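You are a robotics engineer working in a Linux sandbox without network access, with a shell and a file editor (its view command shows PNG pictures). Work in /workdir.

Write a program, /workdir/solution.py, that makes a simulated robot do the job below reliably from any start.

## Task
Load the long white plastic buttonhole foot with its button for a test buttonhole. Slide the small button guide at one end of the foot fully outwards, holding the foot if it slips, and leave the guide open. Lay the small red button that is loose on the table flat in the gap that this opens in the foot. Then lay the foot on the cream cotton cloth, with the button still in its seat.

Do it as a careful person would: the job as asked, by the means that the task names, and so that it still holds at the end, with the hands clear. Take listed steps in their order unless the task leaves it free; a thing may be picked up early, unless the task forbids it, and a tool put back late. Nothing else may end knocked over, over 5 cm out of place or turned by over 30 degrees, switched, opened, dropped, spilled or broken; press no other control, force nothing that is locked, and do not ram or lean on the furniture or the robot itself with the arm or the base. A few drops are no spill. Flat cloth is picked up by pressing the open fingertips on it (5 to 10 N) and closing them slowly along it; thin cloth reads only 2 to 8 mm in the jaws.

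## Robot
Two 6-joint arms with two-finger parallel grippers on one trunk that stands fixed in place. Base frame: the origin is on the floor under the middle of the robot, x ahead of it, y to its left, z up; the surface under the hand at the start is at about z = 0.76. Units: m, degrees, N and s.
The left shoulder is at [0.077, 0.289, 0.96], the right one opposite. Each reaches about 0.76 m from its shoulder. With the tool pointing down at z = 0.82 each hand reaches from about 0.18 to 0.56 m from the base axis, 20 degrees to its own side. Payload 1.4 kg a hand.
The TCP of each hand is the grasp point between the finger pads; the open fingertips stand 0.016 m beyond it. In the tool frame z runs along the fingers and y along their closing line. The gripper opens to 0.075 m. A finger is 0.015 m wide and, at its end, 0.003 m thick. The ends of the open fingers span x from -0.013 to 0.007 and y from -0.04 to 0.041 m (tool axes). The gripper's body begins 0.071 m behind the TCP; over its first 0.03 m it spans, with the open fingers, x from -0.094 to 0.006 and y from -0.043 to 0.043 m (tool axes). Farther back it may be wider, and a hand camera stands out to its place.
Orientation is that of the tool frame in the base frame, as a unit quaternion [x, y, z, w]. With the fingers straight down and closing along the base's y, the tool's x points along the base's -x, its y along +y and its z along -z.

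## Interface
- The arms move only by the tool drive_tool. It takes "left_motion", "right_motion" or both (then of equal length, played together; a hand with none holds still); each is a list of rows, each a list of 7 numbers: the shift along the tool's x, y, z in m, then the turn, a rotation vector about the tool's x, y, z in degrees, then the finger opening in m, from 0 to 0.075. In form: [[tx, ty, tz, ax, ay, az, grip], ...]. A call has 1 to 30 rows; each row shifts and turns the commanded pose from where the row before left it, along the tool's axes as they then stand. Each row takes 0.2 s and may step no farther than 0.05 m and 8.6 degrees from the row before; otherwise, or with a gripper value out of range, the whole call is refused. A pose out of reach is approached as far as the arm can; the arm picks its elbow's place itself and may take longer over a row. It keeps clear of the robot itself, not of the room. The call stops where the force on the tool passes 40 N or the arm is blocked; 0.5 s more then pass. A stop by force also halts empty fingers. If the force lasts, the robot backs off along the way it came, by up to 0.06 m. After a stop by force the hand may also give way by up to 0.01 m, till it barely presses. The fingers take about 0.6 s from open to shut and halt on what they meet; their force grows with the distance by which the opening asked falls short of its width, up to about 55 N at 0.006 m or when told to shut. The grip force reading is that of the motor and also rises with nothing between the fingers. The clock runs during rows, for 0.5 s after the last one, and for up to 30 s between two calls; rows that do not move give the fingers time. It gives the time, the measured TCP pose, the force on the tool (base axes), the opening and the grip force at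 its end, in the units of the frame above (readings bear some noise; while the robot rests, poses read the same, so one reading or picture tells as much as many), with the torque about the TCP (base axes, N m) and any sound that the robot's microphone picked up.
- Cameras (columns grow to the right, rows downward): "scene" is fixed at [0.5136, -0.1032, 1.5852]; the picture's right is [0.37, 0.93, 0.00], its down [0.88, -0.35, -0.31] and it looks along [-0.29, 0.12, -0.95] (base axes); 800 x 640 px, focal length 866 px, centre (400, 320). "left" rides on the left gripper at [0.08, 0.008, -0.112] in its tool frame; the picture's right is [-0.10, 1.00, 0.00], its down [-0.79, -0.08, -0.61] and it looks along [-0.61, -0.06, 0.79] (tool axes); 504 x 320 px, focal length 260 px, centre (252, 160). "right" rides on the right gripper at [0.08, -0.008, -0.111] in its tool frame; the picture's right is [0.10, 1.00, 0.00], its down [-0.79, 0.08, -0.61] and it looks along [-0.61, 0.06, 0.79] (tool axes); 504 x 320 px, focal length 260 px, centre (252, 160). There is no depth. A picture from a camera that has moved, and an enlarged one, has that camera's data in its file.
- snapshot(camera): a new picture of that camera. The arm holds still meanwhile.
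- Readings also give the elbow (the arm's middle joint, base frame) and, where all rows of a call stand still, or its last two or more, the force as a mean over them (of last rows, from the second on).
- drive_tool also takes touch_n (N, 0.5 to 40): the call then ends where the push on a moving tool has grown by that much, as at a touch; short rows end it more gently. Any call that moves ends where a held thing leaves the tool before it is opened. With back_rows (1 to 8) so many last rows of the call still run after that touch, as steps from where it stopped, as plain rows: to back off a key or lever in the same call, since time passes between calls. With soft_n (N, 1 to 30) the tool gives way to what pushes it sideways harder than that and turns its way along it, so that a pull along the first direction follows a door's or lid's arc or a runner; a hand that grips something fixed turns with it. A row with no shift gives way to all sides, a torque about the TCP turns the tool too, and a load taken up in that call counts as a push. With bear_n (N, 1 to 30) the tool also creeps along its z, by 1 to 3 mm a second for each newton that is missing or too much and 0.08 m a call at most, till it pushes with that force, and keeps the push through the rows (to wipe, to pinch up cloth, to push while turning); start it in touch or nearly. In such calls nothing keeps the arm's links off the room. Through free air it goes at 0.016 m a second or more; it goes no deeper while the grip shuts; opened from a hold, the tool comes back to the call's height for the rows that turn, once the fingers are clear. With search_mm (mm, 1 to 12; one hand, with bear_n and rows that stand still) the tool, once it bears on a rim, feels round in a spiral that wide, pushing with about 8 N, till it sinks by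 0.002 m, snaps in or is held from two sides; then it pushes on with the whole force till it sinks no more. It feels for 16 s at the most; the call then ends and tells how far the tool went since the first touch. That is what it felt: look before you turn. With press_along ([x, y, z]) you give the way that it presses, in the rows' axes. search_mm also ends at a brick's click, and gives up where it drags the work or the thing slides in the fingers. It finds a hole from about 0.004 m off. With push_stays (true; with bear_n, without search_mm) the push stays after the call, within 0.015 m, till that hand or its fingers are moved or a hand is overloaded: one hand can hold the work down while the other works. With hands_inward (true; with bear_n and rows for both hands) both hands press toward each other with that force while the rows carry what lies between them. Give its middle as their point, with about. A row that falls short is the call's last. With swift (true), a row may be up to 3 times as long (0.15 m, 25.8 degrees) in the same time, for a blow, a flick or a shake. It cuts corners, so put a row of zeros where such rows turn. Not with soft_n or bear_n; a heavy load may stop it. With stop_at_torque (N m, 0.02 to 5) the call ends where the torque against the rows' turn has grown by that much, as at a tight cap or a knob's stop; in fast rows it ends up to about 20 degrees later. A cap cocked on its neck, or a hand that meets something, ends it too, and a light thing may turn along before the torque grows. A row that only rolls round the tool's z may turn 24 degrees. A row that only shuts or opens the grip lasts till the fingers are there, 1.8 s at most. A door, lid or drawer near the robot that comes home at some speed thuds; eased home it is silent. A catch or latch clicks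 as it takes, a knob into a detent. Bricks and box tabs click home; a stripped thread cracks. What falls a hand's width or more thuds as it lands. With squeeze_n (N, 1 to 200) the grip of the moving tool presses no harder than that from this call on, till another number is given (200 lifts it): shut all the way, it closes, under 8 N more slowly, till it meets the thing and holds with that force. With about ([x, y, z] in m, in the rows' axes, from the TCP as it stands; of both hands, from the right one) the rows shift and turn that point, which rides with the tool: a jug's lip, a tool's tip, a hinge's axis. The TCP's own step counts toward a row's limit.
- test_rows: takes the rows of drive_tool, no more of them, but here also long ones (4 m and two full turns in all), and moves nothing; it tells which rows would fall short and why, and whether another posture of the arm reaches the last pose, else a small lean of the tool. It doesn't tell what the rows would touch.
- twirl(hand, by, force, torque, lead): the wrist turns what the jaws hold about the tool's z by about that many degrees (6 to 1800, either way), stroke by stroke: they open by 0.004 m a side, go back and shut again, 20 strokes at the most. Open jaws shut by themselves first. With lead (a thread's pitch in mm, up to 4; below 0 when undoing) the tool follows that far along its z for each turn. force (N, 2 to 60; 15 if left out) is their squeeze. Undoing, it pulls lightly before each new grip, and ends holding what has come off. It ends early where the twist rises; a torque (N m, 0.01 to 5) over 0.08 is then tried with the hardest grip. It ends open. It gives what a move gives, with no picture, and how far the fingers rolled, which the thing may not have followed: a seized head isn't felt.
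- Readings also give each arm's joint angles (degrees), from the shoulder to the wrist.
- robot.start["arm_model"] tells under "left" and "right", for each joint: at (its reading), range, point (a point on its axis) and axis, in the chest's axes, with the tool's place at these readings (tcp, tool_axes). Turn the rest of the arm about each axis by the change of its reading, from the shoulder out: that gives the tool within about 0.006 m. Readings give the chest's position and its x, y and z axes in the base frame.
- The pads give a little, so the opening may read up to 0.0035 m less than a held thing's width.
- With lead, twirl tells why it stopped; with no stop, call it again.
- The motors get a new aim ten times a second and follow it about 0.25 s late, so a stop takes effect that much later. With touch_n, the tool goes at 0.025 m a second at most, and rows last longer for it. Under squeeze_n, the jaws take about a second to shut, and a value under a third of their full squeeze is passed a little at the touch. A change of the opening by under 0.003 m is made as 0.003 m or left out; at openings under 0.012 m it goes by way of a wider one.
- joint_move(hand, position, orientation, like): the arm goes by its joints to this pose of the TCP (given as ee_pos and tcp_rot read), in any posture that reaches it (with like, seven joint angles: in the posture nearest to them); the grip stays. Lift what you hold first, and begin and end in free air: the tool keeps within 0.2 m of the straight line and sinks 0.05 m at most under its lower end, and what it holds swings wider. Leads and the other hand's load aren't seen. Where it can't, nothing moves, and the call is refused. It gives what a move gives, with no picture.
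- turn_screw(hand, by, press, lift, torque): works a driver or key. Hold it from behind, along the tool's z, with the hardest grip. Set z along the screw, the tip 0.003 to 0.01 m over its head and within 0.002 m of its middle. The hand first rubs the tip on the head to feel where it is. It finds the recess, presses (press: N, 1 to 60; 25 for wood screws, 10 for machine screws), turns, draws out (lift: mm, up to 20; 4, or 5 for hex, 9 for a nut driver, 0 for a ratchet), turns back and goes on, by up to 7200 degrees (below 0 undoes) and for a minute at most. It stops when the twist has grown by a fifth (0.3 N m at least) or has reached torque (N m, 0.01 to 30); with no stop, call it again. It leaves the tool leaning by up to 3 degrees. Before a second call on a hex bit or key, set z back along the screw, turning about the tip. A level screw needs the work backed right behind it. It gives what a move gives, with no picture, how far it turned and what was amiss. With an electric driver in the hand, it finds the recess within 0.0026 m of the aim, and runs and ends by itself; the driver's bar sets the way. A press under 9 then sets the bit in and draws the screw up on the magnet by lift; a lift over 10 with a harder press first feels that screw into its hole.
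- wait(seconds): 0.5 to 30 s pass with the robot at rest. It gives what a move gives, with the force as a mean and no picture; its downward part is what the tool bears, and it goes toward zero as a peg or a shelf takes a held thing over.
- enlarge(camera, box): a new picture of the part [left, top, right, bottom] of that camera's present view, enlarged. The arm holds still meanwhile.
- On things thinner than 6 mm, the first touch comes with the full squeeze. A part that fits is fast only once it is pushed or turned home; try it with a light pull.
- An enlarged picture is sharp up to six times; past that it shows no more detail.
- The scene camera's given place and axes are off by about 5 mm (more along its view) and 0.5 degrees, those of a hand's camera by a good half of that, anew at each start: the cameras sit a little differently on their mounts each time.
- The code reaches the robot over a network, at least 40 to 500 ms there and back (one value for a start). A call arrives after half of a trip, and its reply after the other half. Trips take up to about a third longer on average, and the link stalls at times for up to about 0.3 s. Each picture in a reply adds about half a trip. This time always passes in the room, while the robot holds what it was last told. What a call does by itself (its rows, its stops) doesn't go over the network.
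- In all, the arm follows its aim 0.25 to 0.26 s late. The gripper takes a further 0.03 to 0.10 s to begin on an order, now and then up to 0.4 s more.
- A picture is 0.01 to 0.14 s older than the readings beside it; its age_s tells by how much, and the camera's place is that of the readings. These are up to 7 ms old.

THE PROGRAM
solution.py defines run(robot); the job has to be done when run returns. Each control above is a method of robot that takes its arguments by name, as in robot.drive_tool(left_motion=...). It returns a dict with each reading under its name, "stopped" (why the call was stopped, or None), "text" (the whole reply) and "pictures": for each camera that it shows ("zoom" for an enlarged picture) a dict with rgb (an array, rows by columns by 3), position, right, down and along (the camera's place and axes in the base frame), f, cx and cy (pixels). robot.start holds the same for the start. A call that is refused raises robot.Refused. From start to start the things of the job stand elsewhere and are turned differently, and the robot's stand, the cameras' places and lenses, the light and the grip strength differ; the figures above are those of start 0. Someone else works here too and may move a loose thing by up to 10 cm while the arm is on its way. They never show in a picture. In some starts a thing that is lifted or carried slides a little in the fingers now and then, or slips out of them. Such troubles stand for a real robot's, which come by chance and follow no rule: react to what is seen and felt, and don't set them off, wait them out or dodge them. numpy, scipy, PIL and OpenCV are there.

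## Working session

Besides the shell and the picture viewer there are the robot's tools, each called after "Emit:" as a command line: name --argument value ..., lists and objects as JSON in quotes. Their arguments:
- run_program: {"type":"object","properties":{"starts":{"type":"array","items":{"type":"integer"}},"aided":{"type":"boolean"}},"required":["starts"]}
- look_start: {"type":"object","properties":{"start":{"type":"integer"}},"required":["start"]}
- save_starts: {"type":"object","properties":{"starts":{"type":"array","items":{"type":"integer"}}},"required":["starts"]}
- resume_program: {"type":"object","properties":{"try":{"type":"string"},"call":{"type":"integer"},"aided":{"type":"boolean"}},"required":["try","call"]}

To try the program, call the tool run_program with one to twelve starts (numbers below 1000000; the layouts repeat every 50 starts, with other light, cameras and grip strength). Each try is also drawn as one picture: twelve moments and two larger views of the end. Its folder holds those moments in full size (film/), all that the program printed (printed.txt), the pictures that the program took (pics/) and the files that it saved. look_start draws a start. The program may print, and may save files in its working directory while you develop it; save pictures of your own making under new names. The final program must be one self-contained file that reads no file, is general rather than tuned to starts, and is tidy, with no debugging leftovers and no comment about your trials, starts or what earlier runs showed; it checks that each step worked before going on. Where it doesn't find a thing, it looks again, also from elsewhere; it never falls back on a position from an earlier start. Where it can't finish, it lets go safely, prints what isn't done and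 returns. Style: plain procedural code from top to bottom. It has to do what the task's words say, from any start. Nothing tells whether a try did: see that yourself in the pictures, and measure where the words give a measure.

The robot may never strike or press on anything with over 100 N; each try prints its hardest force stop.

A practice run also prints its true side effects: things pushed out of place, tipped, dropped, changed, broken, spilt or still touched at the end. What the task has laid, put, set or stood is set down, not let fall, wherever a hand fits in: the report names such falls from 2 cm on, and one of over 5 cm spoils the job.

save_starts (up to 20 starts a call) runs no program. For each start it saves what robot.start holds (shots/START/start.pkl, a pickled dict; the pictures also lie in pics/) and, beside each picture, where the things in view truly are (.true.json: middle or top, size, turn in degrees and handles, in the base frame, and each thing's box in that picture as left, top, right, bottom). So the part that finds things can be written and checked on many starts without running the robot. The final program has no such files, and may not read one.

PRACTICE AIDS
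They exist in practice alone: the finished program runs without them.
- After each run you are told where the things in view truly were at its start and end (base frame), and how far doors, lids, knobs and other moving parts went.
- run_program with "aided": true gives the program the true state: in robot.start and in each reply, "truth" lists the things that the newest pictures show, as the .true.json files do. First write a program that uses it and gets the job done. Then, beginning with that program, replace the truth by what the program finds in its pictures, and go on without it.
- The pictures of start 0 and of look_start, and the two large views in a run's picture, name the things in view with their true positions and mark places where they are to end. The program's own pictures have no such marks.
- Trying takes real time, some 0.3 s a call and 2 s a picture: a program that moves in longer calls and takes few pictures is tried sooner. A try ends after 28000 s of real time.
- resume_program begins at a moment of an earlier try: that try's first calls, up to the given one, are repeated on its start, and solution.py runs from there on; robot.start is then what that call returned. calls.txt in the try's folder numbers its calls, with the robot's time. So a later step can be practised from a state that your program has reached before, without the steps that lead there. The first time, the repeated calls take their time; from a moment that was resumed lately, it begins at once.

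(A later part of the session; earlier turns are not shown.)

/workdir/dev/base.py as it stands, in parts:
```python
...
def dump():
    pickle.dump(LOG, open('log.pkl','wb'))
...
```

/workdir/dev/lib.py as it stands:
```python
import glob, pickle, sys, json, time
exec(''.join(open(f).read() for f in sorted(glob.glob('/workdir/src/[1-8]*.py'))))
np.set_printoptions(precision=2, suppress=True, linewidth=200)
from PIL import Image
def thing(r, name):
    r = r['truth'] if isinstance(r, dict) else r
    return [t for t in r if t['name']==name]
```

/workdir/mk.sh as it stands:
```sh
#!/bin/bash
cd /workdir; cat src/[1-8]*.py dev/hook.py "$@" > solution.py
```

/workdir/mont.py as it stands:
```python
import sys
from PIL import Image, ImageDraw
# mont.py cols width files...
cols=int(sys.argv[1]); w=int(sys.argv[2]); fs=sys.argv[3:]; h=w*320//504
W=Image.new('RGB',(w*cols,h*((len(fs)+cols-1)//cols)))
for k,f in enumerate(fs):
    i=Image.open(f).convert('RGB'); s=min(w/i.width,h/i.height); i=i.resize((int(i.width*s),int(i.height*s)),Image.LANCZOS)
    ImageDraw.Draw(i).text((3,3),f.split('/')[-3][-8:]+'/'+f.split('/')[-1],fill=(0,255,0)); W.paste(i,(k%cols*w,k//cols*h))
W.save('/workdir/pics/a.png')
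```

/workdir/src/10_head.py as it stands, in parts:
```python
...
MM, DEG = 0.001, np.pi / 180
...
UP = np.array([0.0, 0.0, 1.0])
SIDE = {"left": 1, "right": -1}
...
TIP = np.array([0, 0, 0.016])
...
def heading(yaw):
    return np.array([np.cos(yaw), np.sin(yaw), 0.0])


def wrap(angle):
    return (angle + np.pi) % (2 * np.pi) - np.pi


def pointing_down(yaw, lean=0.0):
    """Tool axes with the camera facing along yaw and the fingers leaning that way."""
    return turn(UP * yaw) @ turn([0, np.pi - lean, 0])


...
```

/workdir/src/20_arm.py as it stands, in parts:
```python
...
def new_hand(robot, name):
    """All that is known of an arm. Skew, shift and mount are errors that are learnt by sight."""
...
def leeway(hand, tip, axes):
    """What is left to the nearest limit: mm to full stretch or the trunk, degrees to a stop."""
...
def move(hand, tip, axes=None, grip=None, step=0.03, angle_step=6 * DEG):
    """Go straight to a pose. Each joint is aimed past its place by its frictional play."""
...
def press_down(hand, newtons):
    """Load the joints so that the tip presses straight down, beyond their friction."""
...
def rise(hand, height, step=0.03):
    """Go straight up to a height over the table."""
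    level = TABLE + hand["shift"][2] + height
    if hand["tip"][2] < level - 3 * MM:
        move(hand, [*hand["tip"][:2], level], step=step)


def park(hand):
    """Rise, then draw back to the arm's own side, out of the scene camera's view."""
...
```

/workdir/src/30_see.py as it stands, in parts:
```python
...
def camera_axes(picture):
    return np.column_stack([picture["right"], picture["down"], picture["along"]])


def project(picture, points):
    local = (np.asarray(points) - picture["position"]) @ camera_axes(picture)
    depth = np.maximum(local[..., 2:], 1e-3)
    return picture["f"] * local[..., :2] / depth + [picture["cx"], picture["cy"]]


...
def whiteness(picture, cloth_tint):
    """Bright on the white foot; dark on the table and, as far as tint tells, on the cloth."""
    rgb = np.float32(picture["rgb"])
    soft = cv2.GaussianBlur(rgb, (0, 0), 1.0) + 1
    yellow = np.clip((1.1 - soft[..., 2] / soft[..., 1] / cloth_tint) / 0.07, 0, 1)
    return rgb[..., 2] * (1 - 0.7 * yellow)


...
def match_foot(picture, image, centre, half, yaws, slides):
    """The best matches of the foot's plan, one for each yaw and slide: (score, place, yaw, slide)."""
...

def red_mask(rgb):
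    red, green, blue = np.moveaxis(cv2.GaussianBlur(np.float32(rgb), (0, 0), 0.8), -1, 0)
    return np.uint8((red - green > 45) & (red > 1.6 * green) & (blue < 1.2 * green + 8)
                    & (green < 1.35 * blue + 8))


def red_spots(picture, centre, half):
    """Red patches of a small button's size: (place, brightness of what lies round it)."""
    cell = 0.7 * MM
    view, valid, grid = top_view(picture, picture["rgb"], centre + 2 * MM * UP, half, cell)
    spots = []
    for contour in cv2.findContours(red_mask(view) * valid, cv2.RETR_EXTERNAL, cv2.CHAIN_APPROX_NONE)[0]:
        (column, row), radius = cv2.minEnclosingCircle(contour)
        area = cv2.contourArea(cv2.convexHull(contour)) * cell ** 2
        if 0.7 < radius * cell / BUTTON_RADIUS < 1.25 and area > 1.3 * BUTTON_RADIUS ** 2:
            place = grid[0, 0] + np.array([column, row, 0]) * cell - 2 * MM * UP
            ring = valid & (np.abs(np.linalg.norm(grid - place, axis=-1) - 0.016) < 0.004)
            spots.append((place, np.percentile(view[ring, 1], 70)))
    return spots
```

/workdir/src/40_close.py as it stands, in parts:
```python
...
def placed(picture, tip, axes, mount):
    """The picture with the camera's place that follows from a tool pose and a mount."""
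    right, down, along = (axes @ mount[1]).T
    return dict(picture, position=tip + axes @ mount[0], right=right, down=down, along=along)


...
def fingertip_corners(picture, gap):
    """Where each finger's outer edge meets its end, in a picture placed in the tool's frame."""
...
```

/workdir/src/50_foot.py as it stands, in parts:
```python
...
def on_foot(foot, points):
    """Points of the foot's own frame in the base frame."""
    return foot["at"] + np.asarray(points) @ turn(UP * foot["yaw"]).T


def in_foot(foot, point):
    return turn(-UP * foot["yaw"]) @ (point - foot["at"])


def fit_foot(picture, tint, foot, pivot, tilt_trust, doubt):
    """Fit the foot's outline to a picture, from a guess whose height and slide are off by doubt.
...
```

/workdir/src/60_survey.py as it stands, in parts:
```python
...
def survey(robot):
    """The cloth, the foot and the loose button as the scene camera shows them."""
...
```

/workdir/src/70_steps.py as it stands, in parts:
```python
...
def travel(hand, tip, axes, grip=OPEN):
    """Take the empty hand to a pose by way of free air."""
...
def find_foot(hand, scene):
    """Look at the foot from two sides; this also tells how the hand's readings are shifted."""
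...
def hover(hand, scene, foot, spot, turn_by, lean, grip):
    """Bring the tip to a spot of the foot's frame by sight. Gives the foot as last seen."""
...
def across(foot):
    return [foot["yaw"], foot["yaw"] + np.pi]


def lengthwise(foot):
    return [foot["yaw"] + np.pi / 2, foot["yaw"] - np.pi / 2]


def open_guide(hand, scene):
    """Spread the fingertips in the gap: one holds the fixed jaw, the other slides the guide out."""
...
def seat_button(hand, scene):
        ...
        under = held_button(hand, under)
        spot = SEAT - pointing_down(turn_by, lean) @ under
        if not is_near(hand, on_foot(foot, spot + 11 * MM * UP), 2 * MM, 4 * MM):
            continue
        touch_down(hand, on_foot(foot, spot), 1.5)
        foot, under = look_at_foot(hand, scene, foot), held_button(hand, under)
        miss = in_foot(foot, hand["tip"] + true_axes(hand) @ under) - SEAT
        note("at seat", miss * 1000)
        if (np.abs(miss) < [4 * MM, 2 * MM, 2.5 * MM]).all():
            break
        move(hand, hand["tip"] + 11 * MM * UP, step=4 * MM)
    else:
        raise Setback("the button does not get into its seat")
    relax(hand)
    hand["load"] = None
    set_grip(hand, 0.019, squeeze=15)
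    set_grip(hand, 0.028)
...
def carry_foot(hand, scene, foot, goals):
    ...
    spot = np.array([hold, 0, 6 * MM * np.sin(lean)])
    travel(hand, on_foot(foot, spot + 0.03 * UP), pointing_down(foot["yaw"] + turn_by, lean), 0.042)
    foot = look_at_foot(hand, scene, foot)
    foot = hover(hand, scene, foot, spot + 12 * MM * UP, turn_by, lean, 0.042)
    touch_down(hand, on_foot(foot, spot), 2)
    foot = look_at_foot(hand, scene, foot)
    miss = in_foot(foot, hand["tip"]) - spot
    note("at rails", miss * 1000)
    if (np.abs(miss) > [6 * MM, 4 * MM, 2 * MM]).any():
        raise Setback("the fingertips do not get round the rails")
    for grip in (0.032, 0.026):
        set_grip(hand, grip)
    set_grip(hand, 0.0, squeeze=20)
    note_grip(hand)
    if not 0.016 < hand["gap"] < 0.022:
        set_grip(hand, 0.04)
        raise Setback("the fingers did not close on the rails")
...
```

View /workdir/pics/a.png

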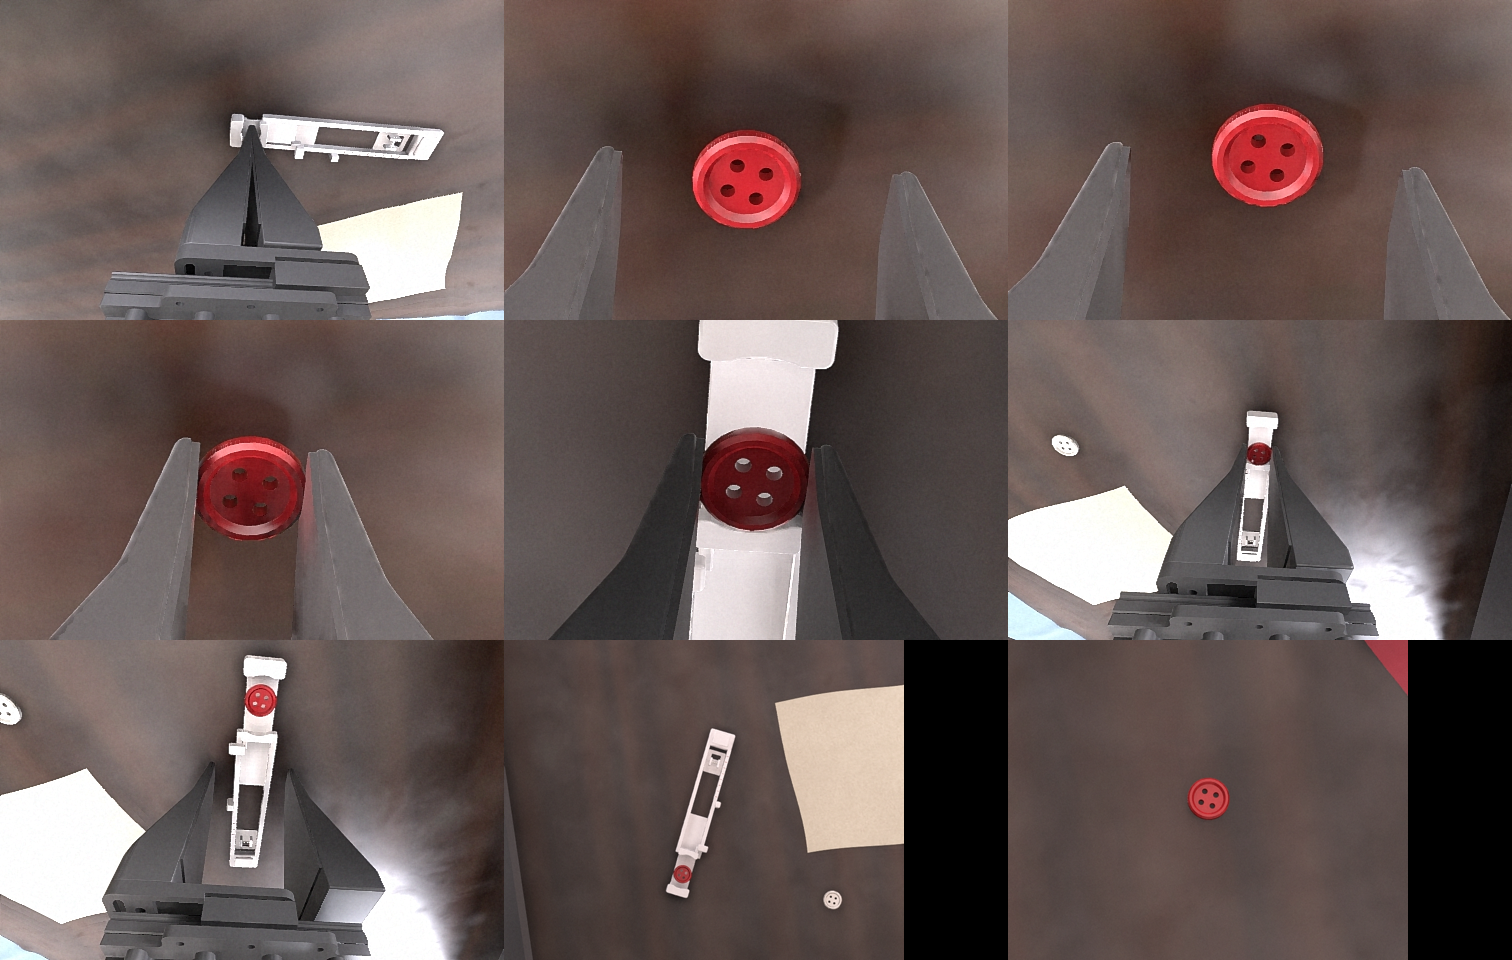

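```bash
cd /workdir; python - <<'E'
s=open('/workdir/src/30_see.py').read()
a=s.index('def red_mask'); b=s.index('def red_spots')
s=s[:a]+'''def red_mask(rgb):
    """Where the colour is the button's red, be it in the light or in the shade."""
    red, green, blue = np.moveaxis(cv2.GaussianBlur(np.float32(rgb), (0, 0), 0.8), -1, 0)
    return np.uint8((red > 1.7 * green + 8) & (blue < 1.25 * green + 10) & (green < 1.35 * blue + 8))


'''+s[b:]
open('/workdir/src/30_see.py','w').write(s)
s=open('/workdir/src/70_steps.py').read()
s=s.replace("[6 * MM, 4 * MM, 2 * MM]","[6 * MM, 4 * MM, 4 * MM]").replace("[4 * MM, 2 * MM, 2.5 * MM]","[4 * MM, 2 * MM, 4 * MM]")
open('/workdir/src/70_steps.py','w').write(s)
E
cat > dev/hook.py <<'E'


import pickle, sys, atexit
np.set_printoptions(precision=1, suppress=True, linewidth=200)
LOG, OUT = [], []
_print = print
def print(*a, short=False):
    import io
    b = io.StringIO(); _print(*a, file=b, end=''); OUT.append(b.getvalue())
    if short or OUT[-1].startswith(('Setback', 'Done', 'Not')): _print(OUT[-1])
def hs(hand): return {k: (v.copy() if hasattr(v, 'copy') else v) for k, v in hand.items() if k not in ('robot', 'lens')}
def note(*a): print(*a); LOG.append(('note', a))
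def note_grip(h):
    print('  grip', h['grip'], 'gap', h['gap'])
def note_scene(s):
    f = s['foot']
    print('SCENE foot', f['at']*1000, 'yaw %.1f slide %.1f shares %.2f %.2f' % (wrap(f['yaw'])/DEG, f['slide']*1000, f['frame_share'], f['guide_share']), 'button', None if s['button'] is None else s['button']*1000, 'seated', s['seated'], 'cloth', s['cloth']['at']*1000, '%.0f %.2f' % (s['cloth']['yaw']/DEG, s['cloth']['score']))
_look, _hp, _fb, _run, _ff = look_at_foot, hand_picture, fit_button, run, fit_foot
def hand_picture(hand, round_about=None):
    p = _hp(hand, round_about); LOG.append(('pic', hs(hand), p, CUR.get('truth'), CUR.get('n'))); return p
def fit_button(picture, guess, doubt):
    b = _fb(picture, guess, doubt); LOG.append(('button', picture, guess, doubt, b)); return b
def look_at_foot(hand, scene, foot, search=False):
    f = _look(hand, scene, foot, search); LOG.append(('foot', f, scene['tint']))
    print('  look', CUR['n'], hand['name'][0], 'tip in foot', in_foot(f, hand['tip'])*1000, 'moved', (f['at']-foot['at'])*1000, 'slide %.1f sh %.2f %.2f' % (f['slide']*1000, f['frame_share'], f['guide_share']), 'skew', hand['skew'][:2]/DEG)
    return f
CUR = {'n': 0}
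class Spy:
    def __init__(s, r): s.r = r; s.start = r.start; s.Refused = r.Refused
    def __getattr__(s, k):
        def call(**kw):
            CUR['n'] += 1
            x = getattr(s.r, k)(**kw)
            if x.get('truth') and x.get('pictures'): CUR['truth'] = x['truth']
            if x.get('pictures') and kw.get('camera') == 'scene': LOG.append(('scene', x['pictures'], x.get('truth'), CUR['n']))
            if k == 'drive_tool':
                n = 'left' if 'left_motion' in kw else 'right'
                LOG.append(('drive', n, CUR['n'], x[n+'_ee_pos'], x[n+'_tcp_rot'], x[n+'_ft_force'], x[n+'_finger_gap'], len(kw[n+'_motion'])))
                extra = [l for l in x['text'].split('\n') if not l.startswith(('left', 'right', 'chest', 'clock')) or 'reach' in l]
                if extra: print('  TEXT', CUR['n'], extra, short=True)
            return x
        return call
def run(robot):
    try: _run(Spy(robot))
    finally:
        open('full.txt', 'w').write('\n'.join(OUT) + '\n'); pickle.dump(LOG, open('log.pkl', 'wb'))
E
./mk.sh
```

```text
(no output)
```

Emit:
run_program --starts '[0,7,13]' --aided true

```text
start 0: the program ran to its end; ended at 268 s after 216 calls; force stops 0; side effects: none; picture: runs/013_start0/film.png
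truly, at the start (base frame, m): button guide plate middle [0.348, -0.084, 0.763], slid to 0.012 (shut 0.012, open 0.028); small button middle [0.427, 0.05, 0.761], turned -37.0 degrees; button seat top [0.346, -0.094, 0.763], turned 171.0 degrees; white buttonhole foot middle [0.358, -0.03, 0.764], turned 171.0 degrees; cotton sample piece middle [0.52, -0.018, 0.76], its own corners [[0.441, 0.047, 0.761], [0.447, -0.081, 0.76], [0.594, -0.08, 0.761], [0.588, 0.047, 0.76]], 100% lying open; buttonhole foot carriage middle [0.36, -0.004, 0.762], slid to -0.0 (shut 0.0, open 0.034); small button middle [0.46, -0.122, 0.761], turned -27.0 degrees; cloth offcut middle [0.489, 0.167, 0.761], its own corners [[0.448, 0.193, 0.76], [0.48, 0.13, 0.76], [0.529, 0.142, 0.76], [0.497, 0.205, 0.76]], 100% lying open; lint brush middle [0.449, 0.258, 0.763], turned -78.0 degrees; zigzag presser foot middle [0.514, -0.215, 0.763], turned -90.0 degrees; spare bobbin middle [0.525, -0.275, 0.766], turned -52.0 degrees; tailors chalk middle [0.569, 0.122, 0.763], turned -64.0 degrees; thimble middle [0.53, 0.265, 0.771], turned -90.0 degrees; large button middle [0.565, -0.115, 0.761], turned -77.0 degrees; accessory tray middle [0.621, -0.296, 0.812], slid to 0.0 (shut 0.0, open 0.1); small button middle [0.641, 0.165, 0.765], turned -11.0 degrees
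truly, at the end (base frame, m): button guide plate middle [0.347, -0.092, 0.763], slid to 0.028 (shut 0.012, open 0.028); small button middle [0.343, -0.094, 0.764], turned 103.0 degrees; button seat top [0.347, -0.086, 0.763], turned 170.0 degrees; white buttonhole foot middle [0.36, -0.022, 0.764], turned 170.0 degrees; cotton sample piece middle [0.52, -0.018, 0.76], its own corners [[0.441, 0.047, 0.761], [0.447, -0.081, 0.76], [0.594, -0.08, 0.761], [0.588, 0.047, 0.76]], 100% lying open; buttonhole foot carriage middle [0.363, 0.004, 0.762], slid to 0.0 (shut 0.0, open 0.034); small button middle [0.46, -0.122, 0.761], turned -27.0 degrees; zigzag presser foot middle [0.514, -0.215, 0.763], turned -90.0 degrees; large button middle [0.565, -0.115, 0.761], turned -77.0 degrees; spare bobbin middle [0.525, -0.275, 0.766], turned -52.0 degrees; lint brush middle [0.449, 0.258, 0.763], turned -78.0 degrees; cloth offcut middle [0.489, 0.167, 0.761], its own corners [[0.448, 0.193, 0.76], [0.48, 0.13, 0.76], [0.529, 0.142, 0.76], [0.497, 0.205, 0.76]], 100% lying open; tailors chalk middle [0.569, 0.122, 0.763], turned -64.0 degrees; thimble middle [0.53, 0.265, 0.771], turned -90.0 degrees; accessory tray middle [0.621, -0.296, 0.812], slid to 0.0 (shut 0.0, open 0.1); creased cotton piece middle [0.528, 0.531, 0.773], its own corners [[0.423, 0.663, 0.774], [0.417, 0.42, 0.783], [0.617, 0.406, 0.774], [0.627, 0.649, 0.773]], 100% lying open
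truly, parts that move: button guide plate slides from 12 (shut) to 28 (open) mm: 12 at the start, 12 to 28 on the way, 28 at the end; buttonhole foot carriage slides from 0 (shut) to 34 (open) mm: -0 at the start, -0 to 0.1 on the way, 0 at the end; accessory tray slides from 0 (shut) to 100 (open) mm: 0 at the start, 0 to 0 on the way, 0 at the end
Setback: the fingertips do not get round the button
Setback: the button is no longer where it was
Setback: the button is no longer where it was
Setback: the button is no longer where it was
Setback: the button is no longer where it was
Setback: the button is no longer where it was

start 7: the program ran to its end; ended at 433 s after 310 calls; force stops 0; side effects: none; picture: runs/013_start7/film.png
truly, at the start (base frame, m): button guide plate middle [0.402, -0.075, 0.763], slid to 0.012 (shut 0.012, open 0.028); small button middle [0.478, 0.045, 0.761], turned 86.0 degrees; button seat top [0.405, -0.085, 0.763], turned -162.0 degrees; white buttonhole foot middle [0.386, -0.023, 0.764], turned -162.0 degrees; cotton sample piece middle [0.57, -0.068, 0.76], its own corners [[0.491, -0.003, 0.761], [0.497, -0.131, 0.76], [0.644, -0.13, 0.761], [0.638, -0.003, 0.76]], 100% lying open; buttonhole foot carriage middle [0.376, 0.001, 0.762], slid to -0.0 (shut 0.0, open 0.034); small button middle [0.51, -0.172, 0.761], turned -27.0 degrees; lint brush middle [0.499, 0.208, 0.763], turned -78.0 degrees; cloth offcut middle [0.539, 0.117, 0.761], its own corners [[0.498, 0.143, 0.76], [0.53, 0.08, 0.76], [0.579, 0.092, 0.76], [0.547, 0.155, 0.76]], 100% lying open; zigzag presser foot middle [0.564, -0.265, 0.763], turned -90.0 degrees; large button middle [0.615, -0.165, 0.761], turned -77.0 degrees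; spare bobbin middle [0.575, -0.325, 0.766], turned -52.0 degrees; thimble middle [0.58, 0.215, 0.771], turned -90.0 degrees; start and stop key middle [0.637, -0.375, 0.946], slid to -0.0 (shut 0.0, open 0.003); tailors chalk middle [0.619, 0.072, 0.763], turned -64.0 degrees
truly, at the end (base frame, m): button guide plate middle [0.405, -0.084, 0.763], slid to 0.028 (shut 0.012, open 0.028); small button middle [0.473, 0.045, 0.761], turned 102.0 degrees; button seat top [0.402, -0.079, 0.763], turned -163.0 degrees; white buttonhole foot middle [0.385, -0.015, 0.764], turned -163.0 degrees; cotton sample piece middle [0.57, -0.068, 0.76], its own corners [[0.491, -0.003, 0.761], [0.497, -0.131, 0.76], [0.644, -0.13, 0.761], [0.638, -0.003, 0.76]], 100% lying open; cloth offcut middle [0.539, 0.117, 0.761], its own corners [[0.498, 0.143, 0.76], [0.53, 0.08, 0.76], [0.579, 0.092, 0.76], [0.547, 0.155, 0.76]], 100% lying open; buttonhole foot carriage middle [0.375, 0.009, 0.762], slid to -0.0 (shut 0.0, open 0.034); tailors chalk middle [0.619, 0.072, 0.763], turned -64.0 degrees; lint brush middle [0.499, 0.208, 0.763], turned -78.0 degrees; thimble middle [0.58, 0.215, 0.771], turned -90.0 degrees; small button middle [0.51, -0.172, 0.761], turned -27.0 degrees; large button middle [0.694, 0.151, 0.765], turned -55.0 degrees; large button middle [0.615, -0.165, 0.761], turned -77.0 degrees; small button middle [0.711, 0.144, 0.765], turned -51.0 degrees; large button middle [0.714, 0.162, 0.765], turned -31.0 degrees; button dish middle [0.72, 0.16, 0.771], turned -90.0 degrees
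truly, parts that move: button guide plate slides from 12 (shut) to 28 (open) mm: 12 at the start, 12 to 28 on the way, 28 at the end; buttonhole foot carriage slides from 0 (shut) to 34 (open) mm: -0 at the start, -0 to 0.1 on the way, -0 at the end; start and stop key slides from 0 (shut) to 3 (open) mm: -0 at the start, -0 to -0 on the way, -0 at the end; bobbin cover latch slides from 0 (shut) to 3 (open) mm: -0 at the start, -0 to -0 on the way, -0 at the end; accessory tray slides from 0 (shut) to 100 (open) mm: 0 at the start, 0 to 0 on the way, 0 at the end
Setback: the button has slipped in the fingers
Setback: the button has slipped in the fingers
Setback: the fingertips do not get round the button
Setback: the fingertips do not get round the button
Setback: the fingertips do not get round the button
Setback: the button has slipped in the fingers
Setback: the fingertips do not get round the button

start 13: the program ran to its end; ended at 324 s after 297 calls; force stops 0; side effects: none; picture: runs/013_start13/film.png
truly, at the start (base frame, m): button guide plate middle [0.309, 0.08, 0.763], slid to 0.012 (shut 0.012, open 0.028); small button middle [0.333, 0.143, 0.761], turned 47.0 degrees; button seat top [0.301, 0.087, 0.763], turned 51.0 degrees; white buttonhole foot middle [0.351, 0.045, 0.764], turned 51.0 degrees; cotton sample piece middle [0.52, 0.032, 0.76], its own corners [[0.441, 0.097, 0.761], [0.447, -0.031, 0.76], [0.594, -0.03, 0.761], [0.588, 0.097, 0.76]], 100% lying open; lint brush middle [0.449, 0.308, 0.763], turned -78.0 degrees; buttonhole foot carriage middle [0.372, 0.03, 0.762], slid to -0.0 (shut 0.0, open 0.034); cloth offcut middle [0.489, 0.217, 0.761], its own corners [[0.448, 0.243, 0.76], [0.48,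 0.18, 0.76], [0.529, 0.192, 0.76], [0.497, 0.255, 0.76]], 100% lying open; small button middle [0.46, -0.072, 0.761], turned -27.0 degrees; thimble middle [0.53, 0.315, 0.771], turned -90.0 degrees; tailors chalk middle [0.569, 0.172, 0.763], turned -64.0 degrees; zigzag presser foot middle [0.514, -0.165, 0.763], turned -90.0 degrees; large button middle [0.565, -0.065, 0.761], turned -77.0 degrees; reverse key middle [0.587, -0.275, 0.972], slid to -0.0 (shut 0.0, open 0.003); start and stop key middle [0.587, -0.275, 0.946], slid to -0.0 (shut 0.0, open 0.003); small button middle [0.641, 0.215, 0.765], turned -11.0 degrees
truly, at the end (base frame, m): button guide plate middle [0.301, 0.087, 0.763], slid to 0.028 (shut 0.012, open 0.028); small button middle [0.296, 0.188, 0.761], turned 47.0 degrees; button seat top [0.306, 0.084, 0.763], turned 51.0 degrees; white buttonhole foot middle [0.355, 0.041, 0.764], turned 51.0 degrees; cotton sample piece middle [0.52, 0.032, 0.76], its own corners [[0.441, 0.097, 0.761], [0.447, -0.031, 0.76], [0.594, -0.03, 0.761], [0.588, 0.097, 0.76]], 100% lying open; buttonhole foot carriage middle [0.377, 0.026, 0.762], slid to -0.0 (shut 0.0, open 0.034); lint brush middle [0.449, 0.308, 0.763], turned -78.0 degrees; cloth offcut middle [0.489, 0.217, 0.761], its own corners [[0.448, 0.243, 0.76], [0.48, 0.18, 0.76], [0.529, 0.192, 0.76], [0.497, 0.255, 0.76]], 100% lying open; thimble middle [0.53, 0.315, 0.771], turned -90.0 degrees; tailors chalk middle [0.569, 0.172, 0.763], turned -64.0 degrees; small button middle [0.46, -0.072, 0.761], turned -27.0 degrees; start and stop key middle [0.587, -0.275, 0.946], slid to -0.0 (shut 0.0, open 0.003); reverse key middle [0.587, -0.275, 0.972], slid to -0.0 (shut 0.0, open 0.003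); spare bobbin middle [0.525, -0.225, 0.766], turned -52.0 degrees; small button middle [0.641, 0.215, 0.765], turned -11.0 degrees; large button middle [0.644, 0.251, 0.765], turned -55.0 degrees
truly, parts that move: button guide plate slides from 12 (shut) to 28 (open) mm: 12 at the start, 12 to 28 on the way, 28 at the end; buttonhole foot carriage slides from 0 (shut) to 34 (open) mm: -0 at the start, -0.1 to -0 on the way, -0 at the end; reverse key slides from 0 (shut) to 3 (open) mm: -0 at the start, -0 to -0 on the way, -0 at the end; start and stop key slides from 0 (shut) to 3 (open) mm: -0 at the start, -0 to -0 on the way, -0 at the end; presser foot lever turns from 0 (shut) to 55 (open) degrees: 0.8 at the start, 0.8 to 0.8 on the way, 0.8 at the end
Setback: the fingertips do not get round the button
Setback: the fingertips do not get round the button
Setback: the fingertips do not get round the button
Setback: the fingertips do not get round the button
Setback: the fingertips do not get round the button
Setback: the fingertips do not get round the button
Setback: the fingertips do not get round the button
```

```bash
cd /workdir; for s in 0 7 13; do echo == $s; grep -E "at button|held|at seat|in gap|Setb|grip 0.0 " runs/013_start$s/full.txt | head -14 | cut -c1-110; done
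cat > dev/t.py <<'E'
exec(open('dev/lib.py').read())
ims=[]
for s,sel in ((0,(3,4,-1)),(7,(4,5,6)),(13,(1,2,3))):
    L=[e for e in pickle.load(open(f'runs/013_start{s}/log.pkl','rb')) if e[0]=='button' and e[1]['rgb'].shape[1]==504]
    for k in sel:
        _,p,g,d,b=L[k]; im=p['rgb'].copy()
        cv2.drawContours(im,cv2.findContours(red_mask(p['rgb']),cv2.RETR_EXTERNAL,cv2.CHAIN_APPROX_NONE)[0],-1,(0,255,0),1)
        if b is not None:
            for z in (0,0.003):
                for a in range(0,360,10): cv2.circle(im,tuple(np.int32(project(p,b+UP*z+0.0075*heading(a*DEG)))),1,(0,200,255),-1)
        ims.append(im)
Image.fromarray(np.vstack([np.hstack(ims[i:i+3]) for i in (0,3,6)])).resize((1260,800)).save('pics/a.png')
E
python dev/t.py
```

```text
== 0
in gap [-0.9  1.1  0.7]
at button [-0.5  2.1 -1.7]
at button [ 0.7  0.5 -1.8]
at button [-0.3  1.  -1.7]
Setback: the fingertips do not get round the button
at button [ 0.1 -0.2 -0.1]
  grip 0.0 gap 0.0138
held [-2.1  0.2  3.2]
held [-3.6  0.5  5.5]
held [-4.3  0.6  6.3]
at seat [-2.2 -1.5 -4.3]
held [-4.3  0.5  6.6]
held [-4.7  0.6  6.9]
at seat [ 2.5 -1.8 -4.7]
== 7
in gap [ 0.2  0.  -0.2]
at button [-2.4  0.5 -0.9]
  grip 0.0 gap 0.014
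Setback: the button has slipped in the fingers
at button [-2.4  0.6 -0.8]
  grip 0.0 gap 0.0137
Setback: the button has slipped in the fingers
at button [-3.7 -0.1 -0.7]
at button [-0.4  0.5 -2.2]
Setback: the fingertips do not get round the button
at button [-3.5  0.3 -0.7]
at button [-1.4  0.3 -1.7]
at button [-4.1 -0.4 -0.6]
Setback: the fingertips do not get round the button
== 13
in gap [ 0.8 -0.3 -0.5]
at button [ 0.4 -0.2 -2. ]
at button [-1.4  0.5 -2.4]
at button [-0.2  0.3 -2.2]
Setback: the fingertips do not get round the button
at button [ 0.   0.  -2.2]
at button [ 0.8  0.  -1.7]
at button [ 0.1  0.4 -2.3]
Setback: the fingertips do not get round the button
at button [-2.6 -0.  -3. ]
at button [-1.7 -0.8 -2.8]
at button [-1.3 -0.4 -2.3]
Setback: the fingertips do not get round the button
at button [-0.2 -0.3 -1.6]
```

View /workdir/pics/a.png

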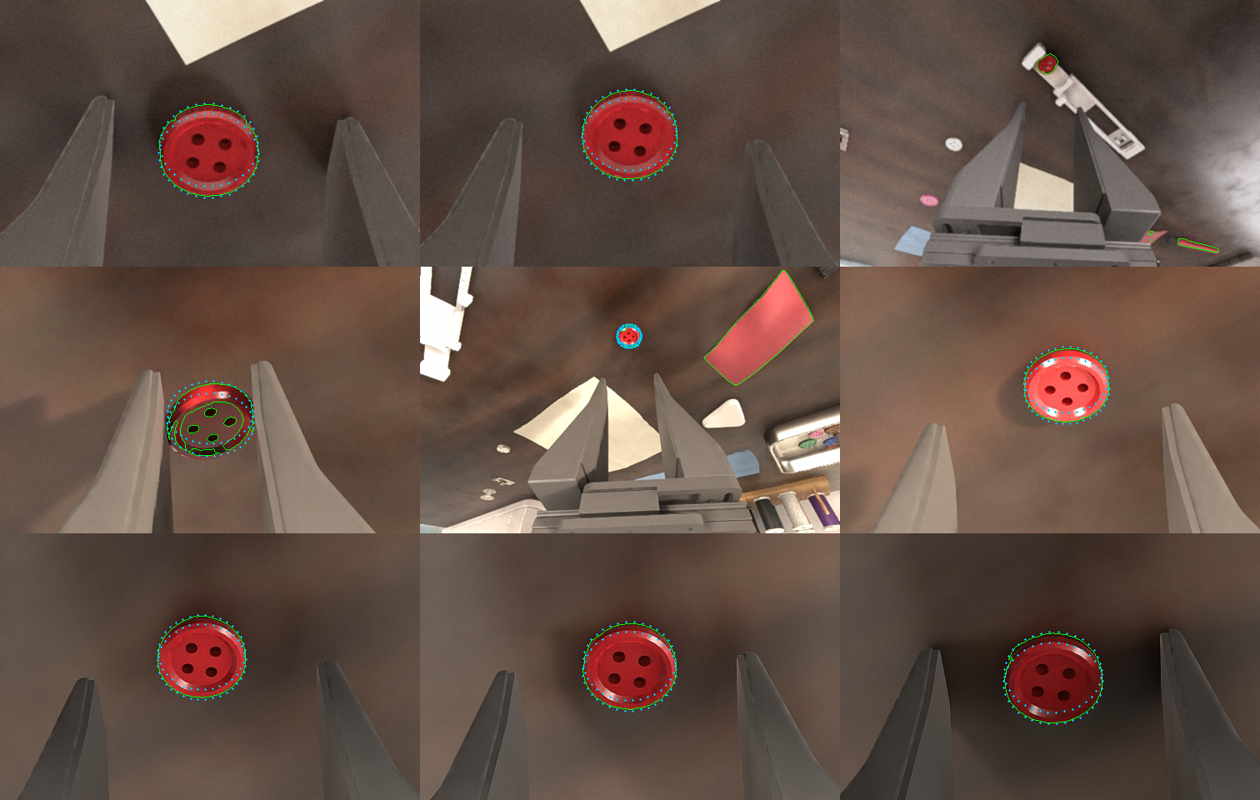

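```bash
cd /workdir; cat > dev/t.py <<'E'
exec(open('dev/lib.py').read())
for s in (0,7):
    L=pickle.load(open(f'runs/013_start{s}/log.pkl','rb'))
    k=0
    for e in L:
        if e[0]=='pic' and e[1]['load']=='button' and k<7:
            k+=1
            b=[t for t in thing(e[3],'small button') if np.linalg.norm(np.array(t['centre'])-e[1]['tip'])<0.04]
            print(s,e[4],'lean %.1f'%(np.arccos(e[2]['along']@[0,0,-1])/DEG-37.6),[(t['centre'],t['tilt']) for t in b],'skew',e[1]['skew']/DEG)
E
python dev/t.py
cat > dev/e7.py <<'E'
def _run(robot):
    hands = [new_hand(robot, name) for name in SIDE]
    for h in hands: park(h)
    for k,h in enumerate(hands):
        scene = survey(robot)
        if k == 1:
            open_guide(h, scene); park(h); scene = survey(robot)
        foot = find_foot(h, scene)
        for lean, grip, local in ((0,0.042,[-0.012,0,0]),(20,0.042,[-0.012,0,0]),(0,0.0,[0.04,-0.022,0]),(0,0.0,[-0.047,0,0.0045])):
            lean*=DEG
            yaw = max(across(foot) if grip else lengthwise(foot), key=lambda y: leeway(h,on_foot(foot,local),pointing_down(y,lean)))
            if leeway(h,on_foot(foot,local),pointing_down(yaw,lean))<3: continue
            spot = np.array(local)+6*MM*np.sin(lean)*UP; tb = yaw-foot['yaw']
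            travel(h,on_foot(foot,spot+0.03*UP),pointing_down(yaw,lean),grip)
            foot = hover(h,scene,foot,spot+0.012*UP,tb,lean,grip)
            move(h,on_foot(foot,spot)-2*MM*UP,step=3*MM); o=[(in_foot(foot,h['tip'])-spot)*1000]
            for n in (2,4):
                press_down(h,n); o.append((in_foot(foot,h['tip'])-spot)*1000)
            foot = look_at_foot(h,scene,foot)
            print(h['name'],lean/DEG,grip,*o,'seen',(in_foot(foot,h['tip'])-spot)*1000,short=True)
            hand_picture(h,h['tip'])
            rise(h,0.03,step=0.008)
        park(h)
E
./mk.sh dev/e7.py
```

```text
0 118 lean 0.6 [([0.423, 0.047, 0.772], 1)] skew [2.25 1.44 0.  ]
0 122 lean 0.5 [([0.346, -0.088, 0.781], 2)] skew [2.25 1.44 0.  ]
0 123 lean 1.3 [([0.346, -0.088, 0.781], 2)] skew [2.93 1.01 0.  ]
0 126 lean 1.0 [([0.345, -0.089, 0.769], 2)] skew [2.93 1.01 0.  ]
0 127 lean 1.0 [([0.345, -0.089, 0.768], 2)] skew [3.04 1.13 0.  ]
0 132 lean 0.4 [([0.347, -0.091, 0.784], 3)] skew [3.04 1.13 0.  ]
0 133 lean 0.2 [([0.347, -0.091, 0.784], 3)] skew [3.09 1.43 0.  ]
7 78 lean 8.9 [([0.476, 0.044, 0.771], 12)] skew [0.78 4.24 0.  ]
7 109 lean 8.4 [([0.474, 0.045, 0.77], 1)] skew [0.94 4.42 0.  ]
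7 266 lean 9.3 [([0.471, 0.046, 0.77], 1)] skew [1.16 4.49 0.  ]
```

Emit:
run_program --starts '[4,18]' --aided true

```text
start 4: the program crashed; ended at 85 s after 57 calls; force stops 0; side effects: none; picture: runs/014_start4/film.png
truly, at the start (base frame, m): button guide plate middle [0.349, 0.054, 0.763], slid to 0.012 (shut 0.012, open 0.028); small button middle [0.302, 0.039, 0.761], turned 158.0 degrees; button seat top [0.349, 0.065, 0.763], turned 4.0 degrees; white buttonhole foot middle [0.352, -0.001, 0.764], turned 4.0 degrees; cotton sample piece middle [0.47, -0.018, 0.76], its own corners [[0.391, 0.047, 0.761], [0.397, -0.081, 0.76], [0.544, -0.08, 0.761], [0.538, 0.047, 0.76]], 100% lying open; buttonhole foot carriage middle [0.356, -0.026, 0.762], slid to -0.0 (shut 0.0, open 0.034); small button middle [0.41, -0.122, 0.761], turned -27.0 degrees; lint brush middle [0.399, 0.258, 0.763], turned -78.0 degrees; zigzag presser foot middle [0.464, -0.215, 0.763], turned -90.0 degrees; large button middle [0.515, -0.115, 0.761], turned -77.0 degrees; cloth offcut middle [0.439, 0.168, 0.761], its own corners [[0.398, 0.193, 0.76], [0.43, 0.13, 0.76], [0.479, 0.142, 0.76], [0.447, 0.205, 0.76]], 100% lying open; thimble middle [0.48, 0.265, 0.771], turned -90.0 degrees; spare bobbin middle [0.475, -0.275, 0.766], turned -52.0 degrees; tailors chalk middle [0.519, 0.122, 0.763], turned -64.0 degrees; large button middle [0.594, 0.201, 0.765], turned -55.0 degrees; small button middle [0.591, 0.165, 0.765], turned -11.0 degrees
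truly, at the end (base frame, m): button guide plate middle [0.349, 0.054, 0.763], slid to 0.012 (shut 0.012, open 0.028); small button middle [0.302, 0.039, 0.761], turned 158.0 degrees; button seat top [0.349, 0.065, 0.763], turned 4.0 degrees; white buttonhole foot middle [0.352, -0.001, 0.764], turned 4.0 degrees; cotton sample piece middle [0.47, -0.018, 0.76], its own corners [[0.391, 0.047, 0.761], [0.397, -0.081, 0.76], [0.544, -0.08, 0.761], [0.538, 0.047, 0.76]], 100% lying open; buttonhole foot carriage middle [0.356, -0.026, 0.762], slid to -0.0 (shut 0.0, open 0.034); cloth offcut middle [0.439, 0.168, 0.761], its own corners [[0.398, 0.193, 0.76], [0.43, 0.13, 0.76], [0.479, 0.142, 0.76], [0.447, 0.205, 0.76]], 100% lying open; tailors chalk middle [0.519, 0.122, 0.763], turned -64.0 degrees; small button middle [0.41, -0.122, 0.761], turned -27.0 degrees; large button middle [0.515, -0.115, 0.761], turned -77.0 degrees; thimble middle [0.48, 0.265, 0.771], turned -90.0 degrees; small button middle [0.591, 0.165, 0.765], turned -11.0 degrees; zigzag presser foot middle [0.464, -0.215, 0.763], turned -90.0 degrees; large button middle [0.594, 0.201, 0.765], turned -55.0 degrees; shirt placket strip middle [0.647, 0.0, 0.761], its own corners [[0.592, -0.117, 0.76], [0.682, -0.123, 0.76], [0.696, 0.115, 0.762], [0.607, 0.12, 0.763]], 100% lying open; small button middle [0.611, 0.194, 0.765], turned -51.0 degrees
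truly, parts that move: button guide plate slides from 12 (shut) to 28 (open) mm: 12 at the start, 12 to 12 on the way, 12 at the end; buttonhole foot carriage slides from 0 (shut) to 34 (open) mm: -0 at the start, -0 to -0 on the way, -0 at the end; bobbin cover latch slides from 0 (shut) to 3 (open) mm: -0 at the start, -0 to -0 on the way, -0 at the end; needle bar slides from 0 (shut) to 30 (open) mm: 0 at the start, 0 to 0 on the way, 0 at the end
left 0.0 0.042 [ 0.   1.1 -0.4] [ 0.1  1.6 -0.5] [ 0.3  2.  -1.2] seen [ 0.5 -0.   0.1]
left 20.0 0.042 [-0.9 -0.1  0.2] [-0.8 -0.1 -0.1] [-0.7  0.3 -0.6] seen [-1.  -1.6  0.8]
Traceback (most recent call last):
  File "solution.py", line 1118, in run
    try: _run(Spy(robot))
         ~~~~^^^^^^^^^^^^
  File "solution.py", line 1135, in _run
    foot = hover(h,scene,foot,spot+0.012*UP,tb,lean,grip)
  File "solution.py", line 809, in hover
    foot = look_at_foot(hand, scene, foot)
  File "solution.py", line 1098, in look_at_foot
    f = _look(hand, scene, foot, search); LOG.append(('foot', f, scene['tint']))
  File "solution.py", line 779, in look_at_foot
    raise Setback("the foot is no longer where it was")
<run_path>.Setback: the foot is no longer where it was

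start 18: the program crashed; ended at 33 s after 25 calls; force stops 0; side effects: none; picture: runs/014_start18/film.png
truly, at the start (base frame, m): button guide plate middle [0.308, 0.02, 0.763], slid to 0.012 (shut 0.012, open 0.028); small button middle [0.413, 0.074, 0.761], turned -134.0 degrees; button seat top [0.304, 0.029, 0.763], turned 32.0 degrees; white buttonhole foot middle [0.337, -0.027, 0.764], turned 32.0 degrees; cotton sample piece middle [0.52, -0.018, 0.76], its own corners [[0.441, 0.047, 0.761], [0.447, -0.081, 0.76], [0.594, -0.08, 0.761], [0.588, 0.047, 0.76]], 100% lying open; lint brush middle [0.449, 0.258, 0.763], turned -78.0 degrees; cloth offcut middle [0.489, 0.167, 0.761], its own corners [[0.448, 0.193, 0.76], [0.48, 0.13, 0.76], [0.529, 0.142, 0.76], [0.497, 0.205, 0.76]], 100% lying open; thimble middle [0.53, 0.265, 0.771], turned -90.0 degrees; buttonhole foot carriage middle [0.352, -0.048, 0.762], slid to -0.0 (shut 0.0, open 0.034); tailors chalk middle [0.569, 0.122, 0.763], turned -64.0 degrees; large button middle [0.644, 0.201, 0.765], turned -55.0 degrees; small button middle [0.641, 0.165, 0.765], turned -11.0 degrees; small button middle [0.46, -0.122, 0.761], turned -27.0 degrees; large button middle [0.659, 0.249, 0.765], turned -22.0 degrees; small button middle [0.663, 0.231, 0.765], turned -25.0 degrees; small button middle [0.661, 0.194, 0.765], turned -51.0 degrees
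truly, at the end (base frame, m): button guide plate middle [0.308, 0.02, 0.763], slid to 0.012 (shut 0.012, open 0.028); small button middle [0.413, 0.074, 0.761], turned -134.0 degrees; button seat top [0.304, 0.029, 0.763], turned 32.0 degrees; white buttonhole foot middle [0.337, -0.027, 0.764], turned 32.0 degrees; cotton sample piece middle [0.52, -0.018, 0.76], its own corners [[0.441, 0.047, 0.761], [0.447, -0.081, 0.76], [0.594, -0.08, 0.761], [0.588, 0.047, 0.76]], 100% lying open; small button middle [0.46, -0.122, 0.761], turned -27.0 degrees; buttonhole foot carriage middle [0.352, -0.048, 0.762], slid to -0.0 (shut 0.0, open 0.034); large button middle [0.565, -0.115, 0.761], turned -77.0 degrees; tailors chalk middle [0.569, 0.122, 0.763], turned -64.0 degrees; cloth offcut middle [0.489, 0.167, 0.761], its own corners [[0.448, 0.193, 0.76], [0.48, 0.13, 0.76], [0.529, 0.142, 0.76], [0.497, 0.205, 0.76]], 100% lying open; zigzag presser foot middle [0.514, -0.215, 0.763], turned -90.0 degrees; shirt placket strip middle [0.697, 0.0, 0.761], its own corners [[0.642, -0.117, 0.76], [0.732, -0.123, 0.76], [0.746, 0.115, 0.762], [0.657, 0.12, 0.763]], 100% lying open; small button middle [0.641, 0.165, 0.765], turned -11.0 degrees; spare bobbin middle [0.525, -0.275, 0.766], turned -52.0 degrees; lint brush middle [0.449, 0.258, 0.763], turned -78.0 degrees; large button middle [0.644, 0.201, 0.765], turned -55.0 degrees
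truly, parts that move: button guide plate slides from 12 (shut) to 28 (open) mm: 12 at the start, 12 to 12 on the way, 12 at the end; buttonhole foot carriage slides from 0 (shut) to 34 (open) mm: -0 at the start, -0 to -0 on the way, -0 at the end; reverse key slides from 0 (shut) to 3 (open) mm: -0 at the start, -0 to -0 on the way, -0 at the end; start and stop key slides from 0 (shut) to 3 (open) mm: -0 at the start, -0 to -0 on the way, -0 at the end; accessory tray slides from 0 (shut) to 100 (open) mm: 0 at the start, 0 to 0 on the way, 0 at the end; bobbin cover latch slides from 0 (shut) to 3 (open) mm: -0 at the start, -0 to -0 on the way, -0 at the end
Traceback (most recent call last):
  File "solution.py", line 1118, in run
    try: _run(Spy(robot))
         ~~~~^^^^^^^^^^^^
  File "solution.py", line 1128, in _run
    foot = find_foot(h, scene)
  File "solution.py", line 787, in find_foot
    calibrate(hand, scene["cloth"])
    ~~~~~~~~~^^^^^^^^^^^^^^^^^^^^^^
  File "solution.py", line 765, in calibrate
    raise Setback(f"the {hand['name']} fingertips do not show against the cloth")
<run_path>.Setback: the left fingertips do not show against the cloth
```

```bash
cd /workdir; tail -8 runs/014_start4/full.txt | cut -c1-170; python mont.py 3 420 $(ls runs/014_start4/pics/*.png | tail -3) $(ls runs/014_start18/pics/*zoom.png | tail -6)
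```

```text
  look 29 l tip in foot [-11.9  -0.6  11. ] moved [-0.9 -0.5  0.4] slide 0.2 sh 0.99 0.65 skew [1.8 1.3]
  look 33 l tip in foot [-11.5  -0.    0.1] moved [-2.  -0.3 -1.3] slide 0.2 sh 0.96 0.70 skew [2.1 1.1]
left 0.0 0.042 [ 0.   1.1 -0.4] [ 0.1  1.6 -0.5] [ 0.3  2.  -1.2] seen [ 0.5 -0.   0.1]
  look 39 l tip in foot [-13.8   4.8   8.7] moved [4.5 2.8 4.3] slide 0.6 sh 0.95 0.80 skew [2.1 1.6]
  look 42 l tip in foot [-11.4   1.2  13.2] moved [ 1.  -0.   0.3] slide 0.6 sh 0.94 0.85 skew [2.3 1.6]
  look 44 l tip in foot [-12.2   0.4  14. ] moved [ 0.2 -0.3 -0.1] slide 0.6 sh 0.96 0.75 skew [2.3 1.5]
  look 48 l tip in foot [-13.   -1.6   2.9] moved [-1.9  0.2 -1.4] slide 0.6 sh 0.89 1.00 skew [2.5 1.6]
left 20.0 0.042 [-0.9 -0.1  0.2] [-0.8 -0.1 -0.1] [-0.7  0.3 -0.6] seen [-1.  -1.6  0.8]
```

View /workdir/pics/a.png

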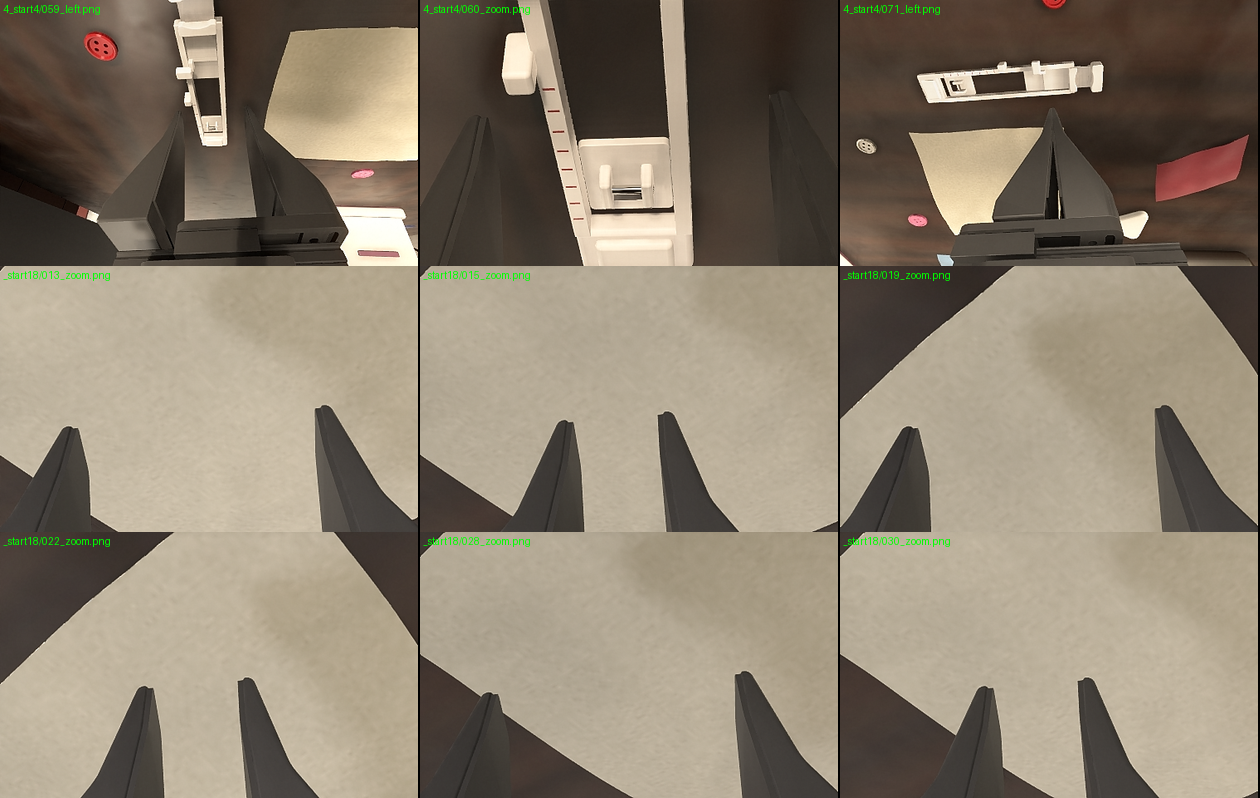

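```bash
cd /workdir; cat >> dev/lib.py <<'E'
def loadpic(f):
    d=json.load(open(f.replace('.png','.json')))
    d={k:(np.array(v) if isinstance(v,list) else v) for k,v in d.items()}
    d['rgb']=np.array(Image.open(f).convert('RGB')); return d
def log(run): return pickle.load(open(f'/workdir/runs/{run}/log.pkl','rb'))
E
cat > dev/t.py <<'E'
exec(open('dev/lib.py').read())
L=log('014_start4')
e=[e for e in L if e[0]=='pic'][-1]; f,tint=[e for e in L if e[0]=='foot'][-1][1:]; h,p=e[1],e[2]
print(tint,h['skew']/DEG)
m=match_foot(p,whiteness(p,tint),f['at'],0.035,f['yaw']+np.arange(-15,16,3)*DEG,[0])
print(m[0],f['at'],f['yaw'])
g=fit_foot(p,tint,dict(at=m[0][1],yaw=m[0][2],slide=0),h['tip'],np.eye(2)/DEG**2,0.006); print({k:v for k,v in g.items() if k!='tilt_trust'})
rgb=p['rgb'].astype(float); px=rgb[75:110,100:320].reshape(-1,3); px=px[px[:,1]>170]; print('foot',np.median(px[:,2]/px[:,1]),'cloth',np.median(rgb[170:190,120:220,2]/rgb[170:190,120:220,1]))
st=pickle.load(open('shots/18/start.pkl','rb')); ax=Rotation.from_quat(st['left_tcp_rot']).as_matrix(); tip=st['left_ee_pos']+ax@TIP; P=st['pictures']['left']
mount=(ax.T@(P['position']-tip),ax.T@camera_axes(P)); S=[]
for n,g in (('019',0.045),('022',0.016)):
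    z=loadpic(f'runs/014_start18/pics/{n}_zoom.png'); c=fingertip_corners(placed(z,np.zeros(3),np.eye(3),mount),g); print(c); S.append((z,g,c))
E
python dev/t.py
```

```text
0.88 [2.5 1.6 0. ]
(np.float32(0.7312664), array([ 0.35, -0.01,  0.77]), np.float64(1.6471221502743443), 0) [ 0.35 -0.02  0.77] 1.6471221502743443
{'at': array([ 0.36, -0.01,  0.76]), 'yaw': np.float64(1.6290965842489746), 'slide': np.float64(0.00750996938652381), 'tilt': array([-0., -0.,  0.]), 'frame_share': np.float64(0.7607142857142857), 'guide_share': np.float64(0.205607476635514)}
foot 0.9064327485380117 cloth 0.8044692737430168
None
[[167.49 185.97]
 [304.15 174.51]]
```

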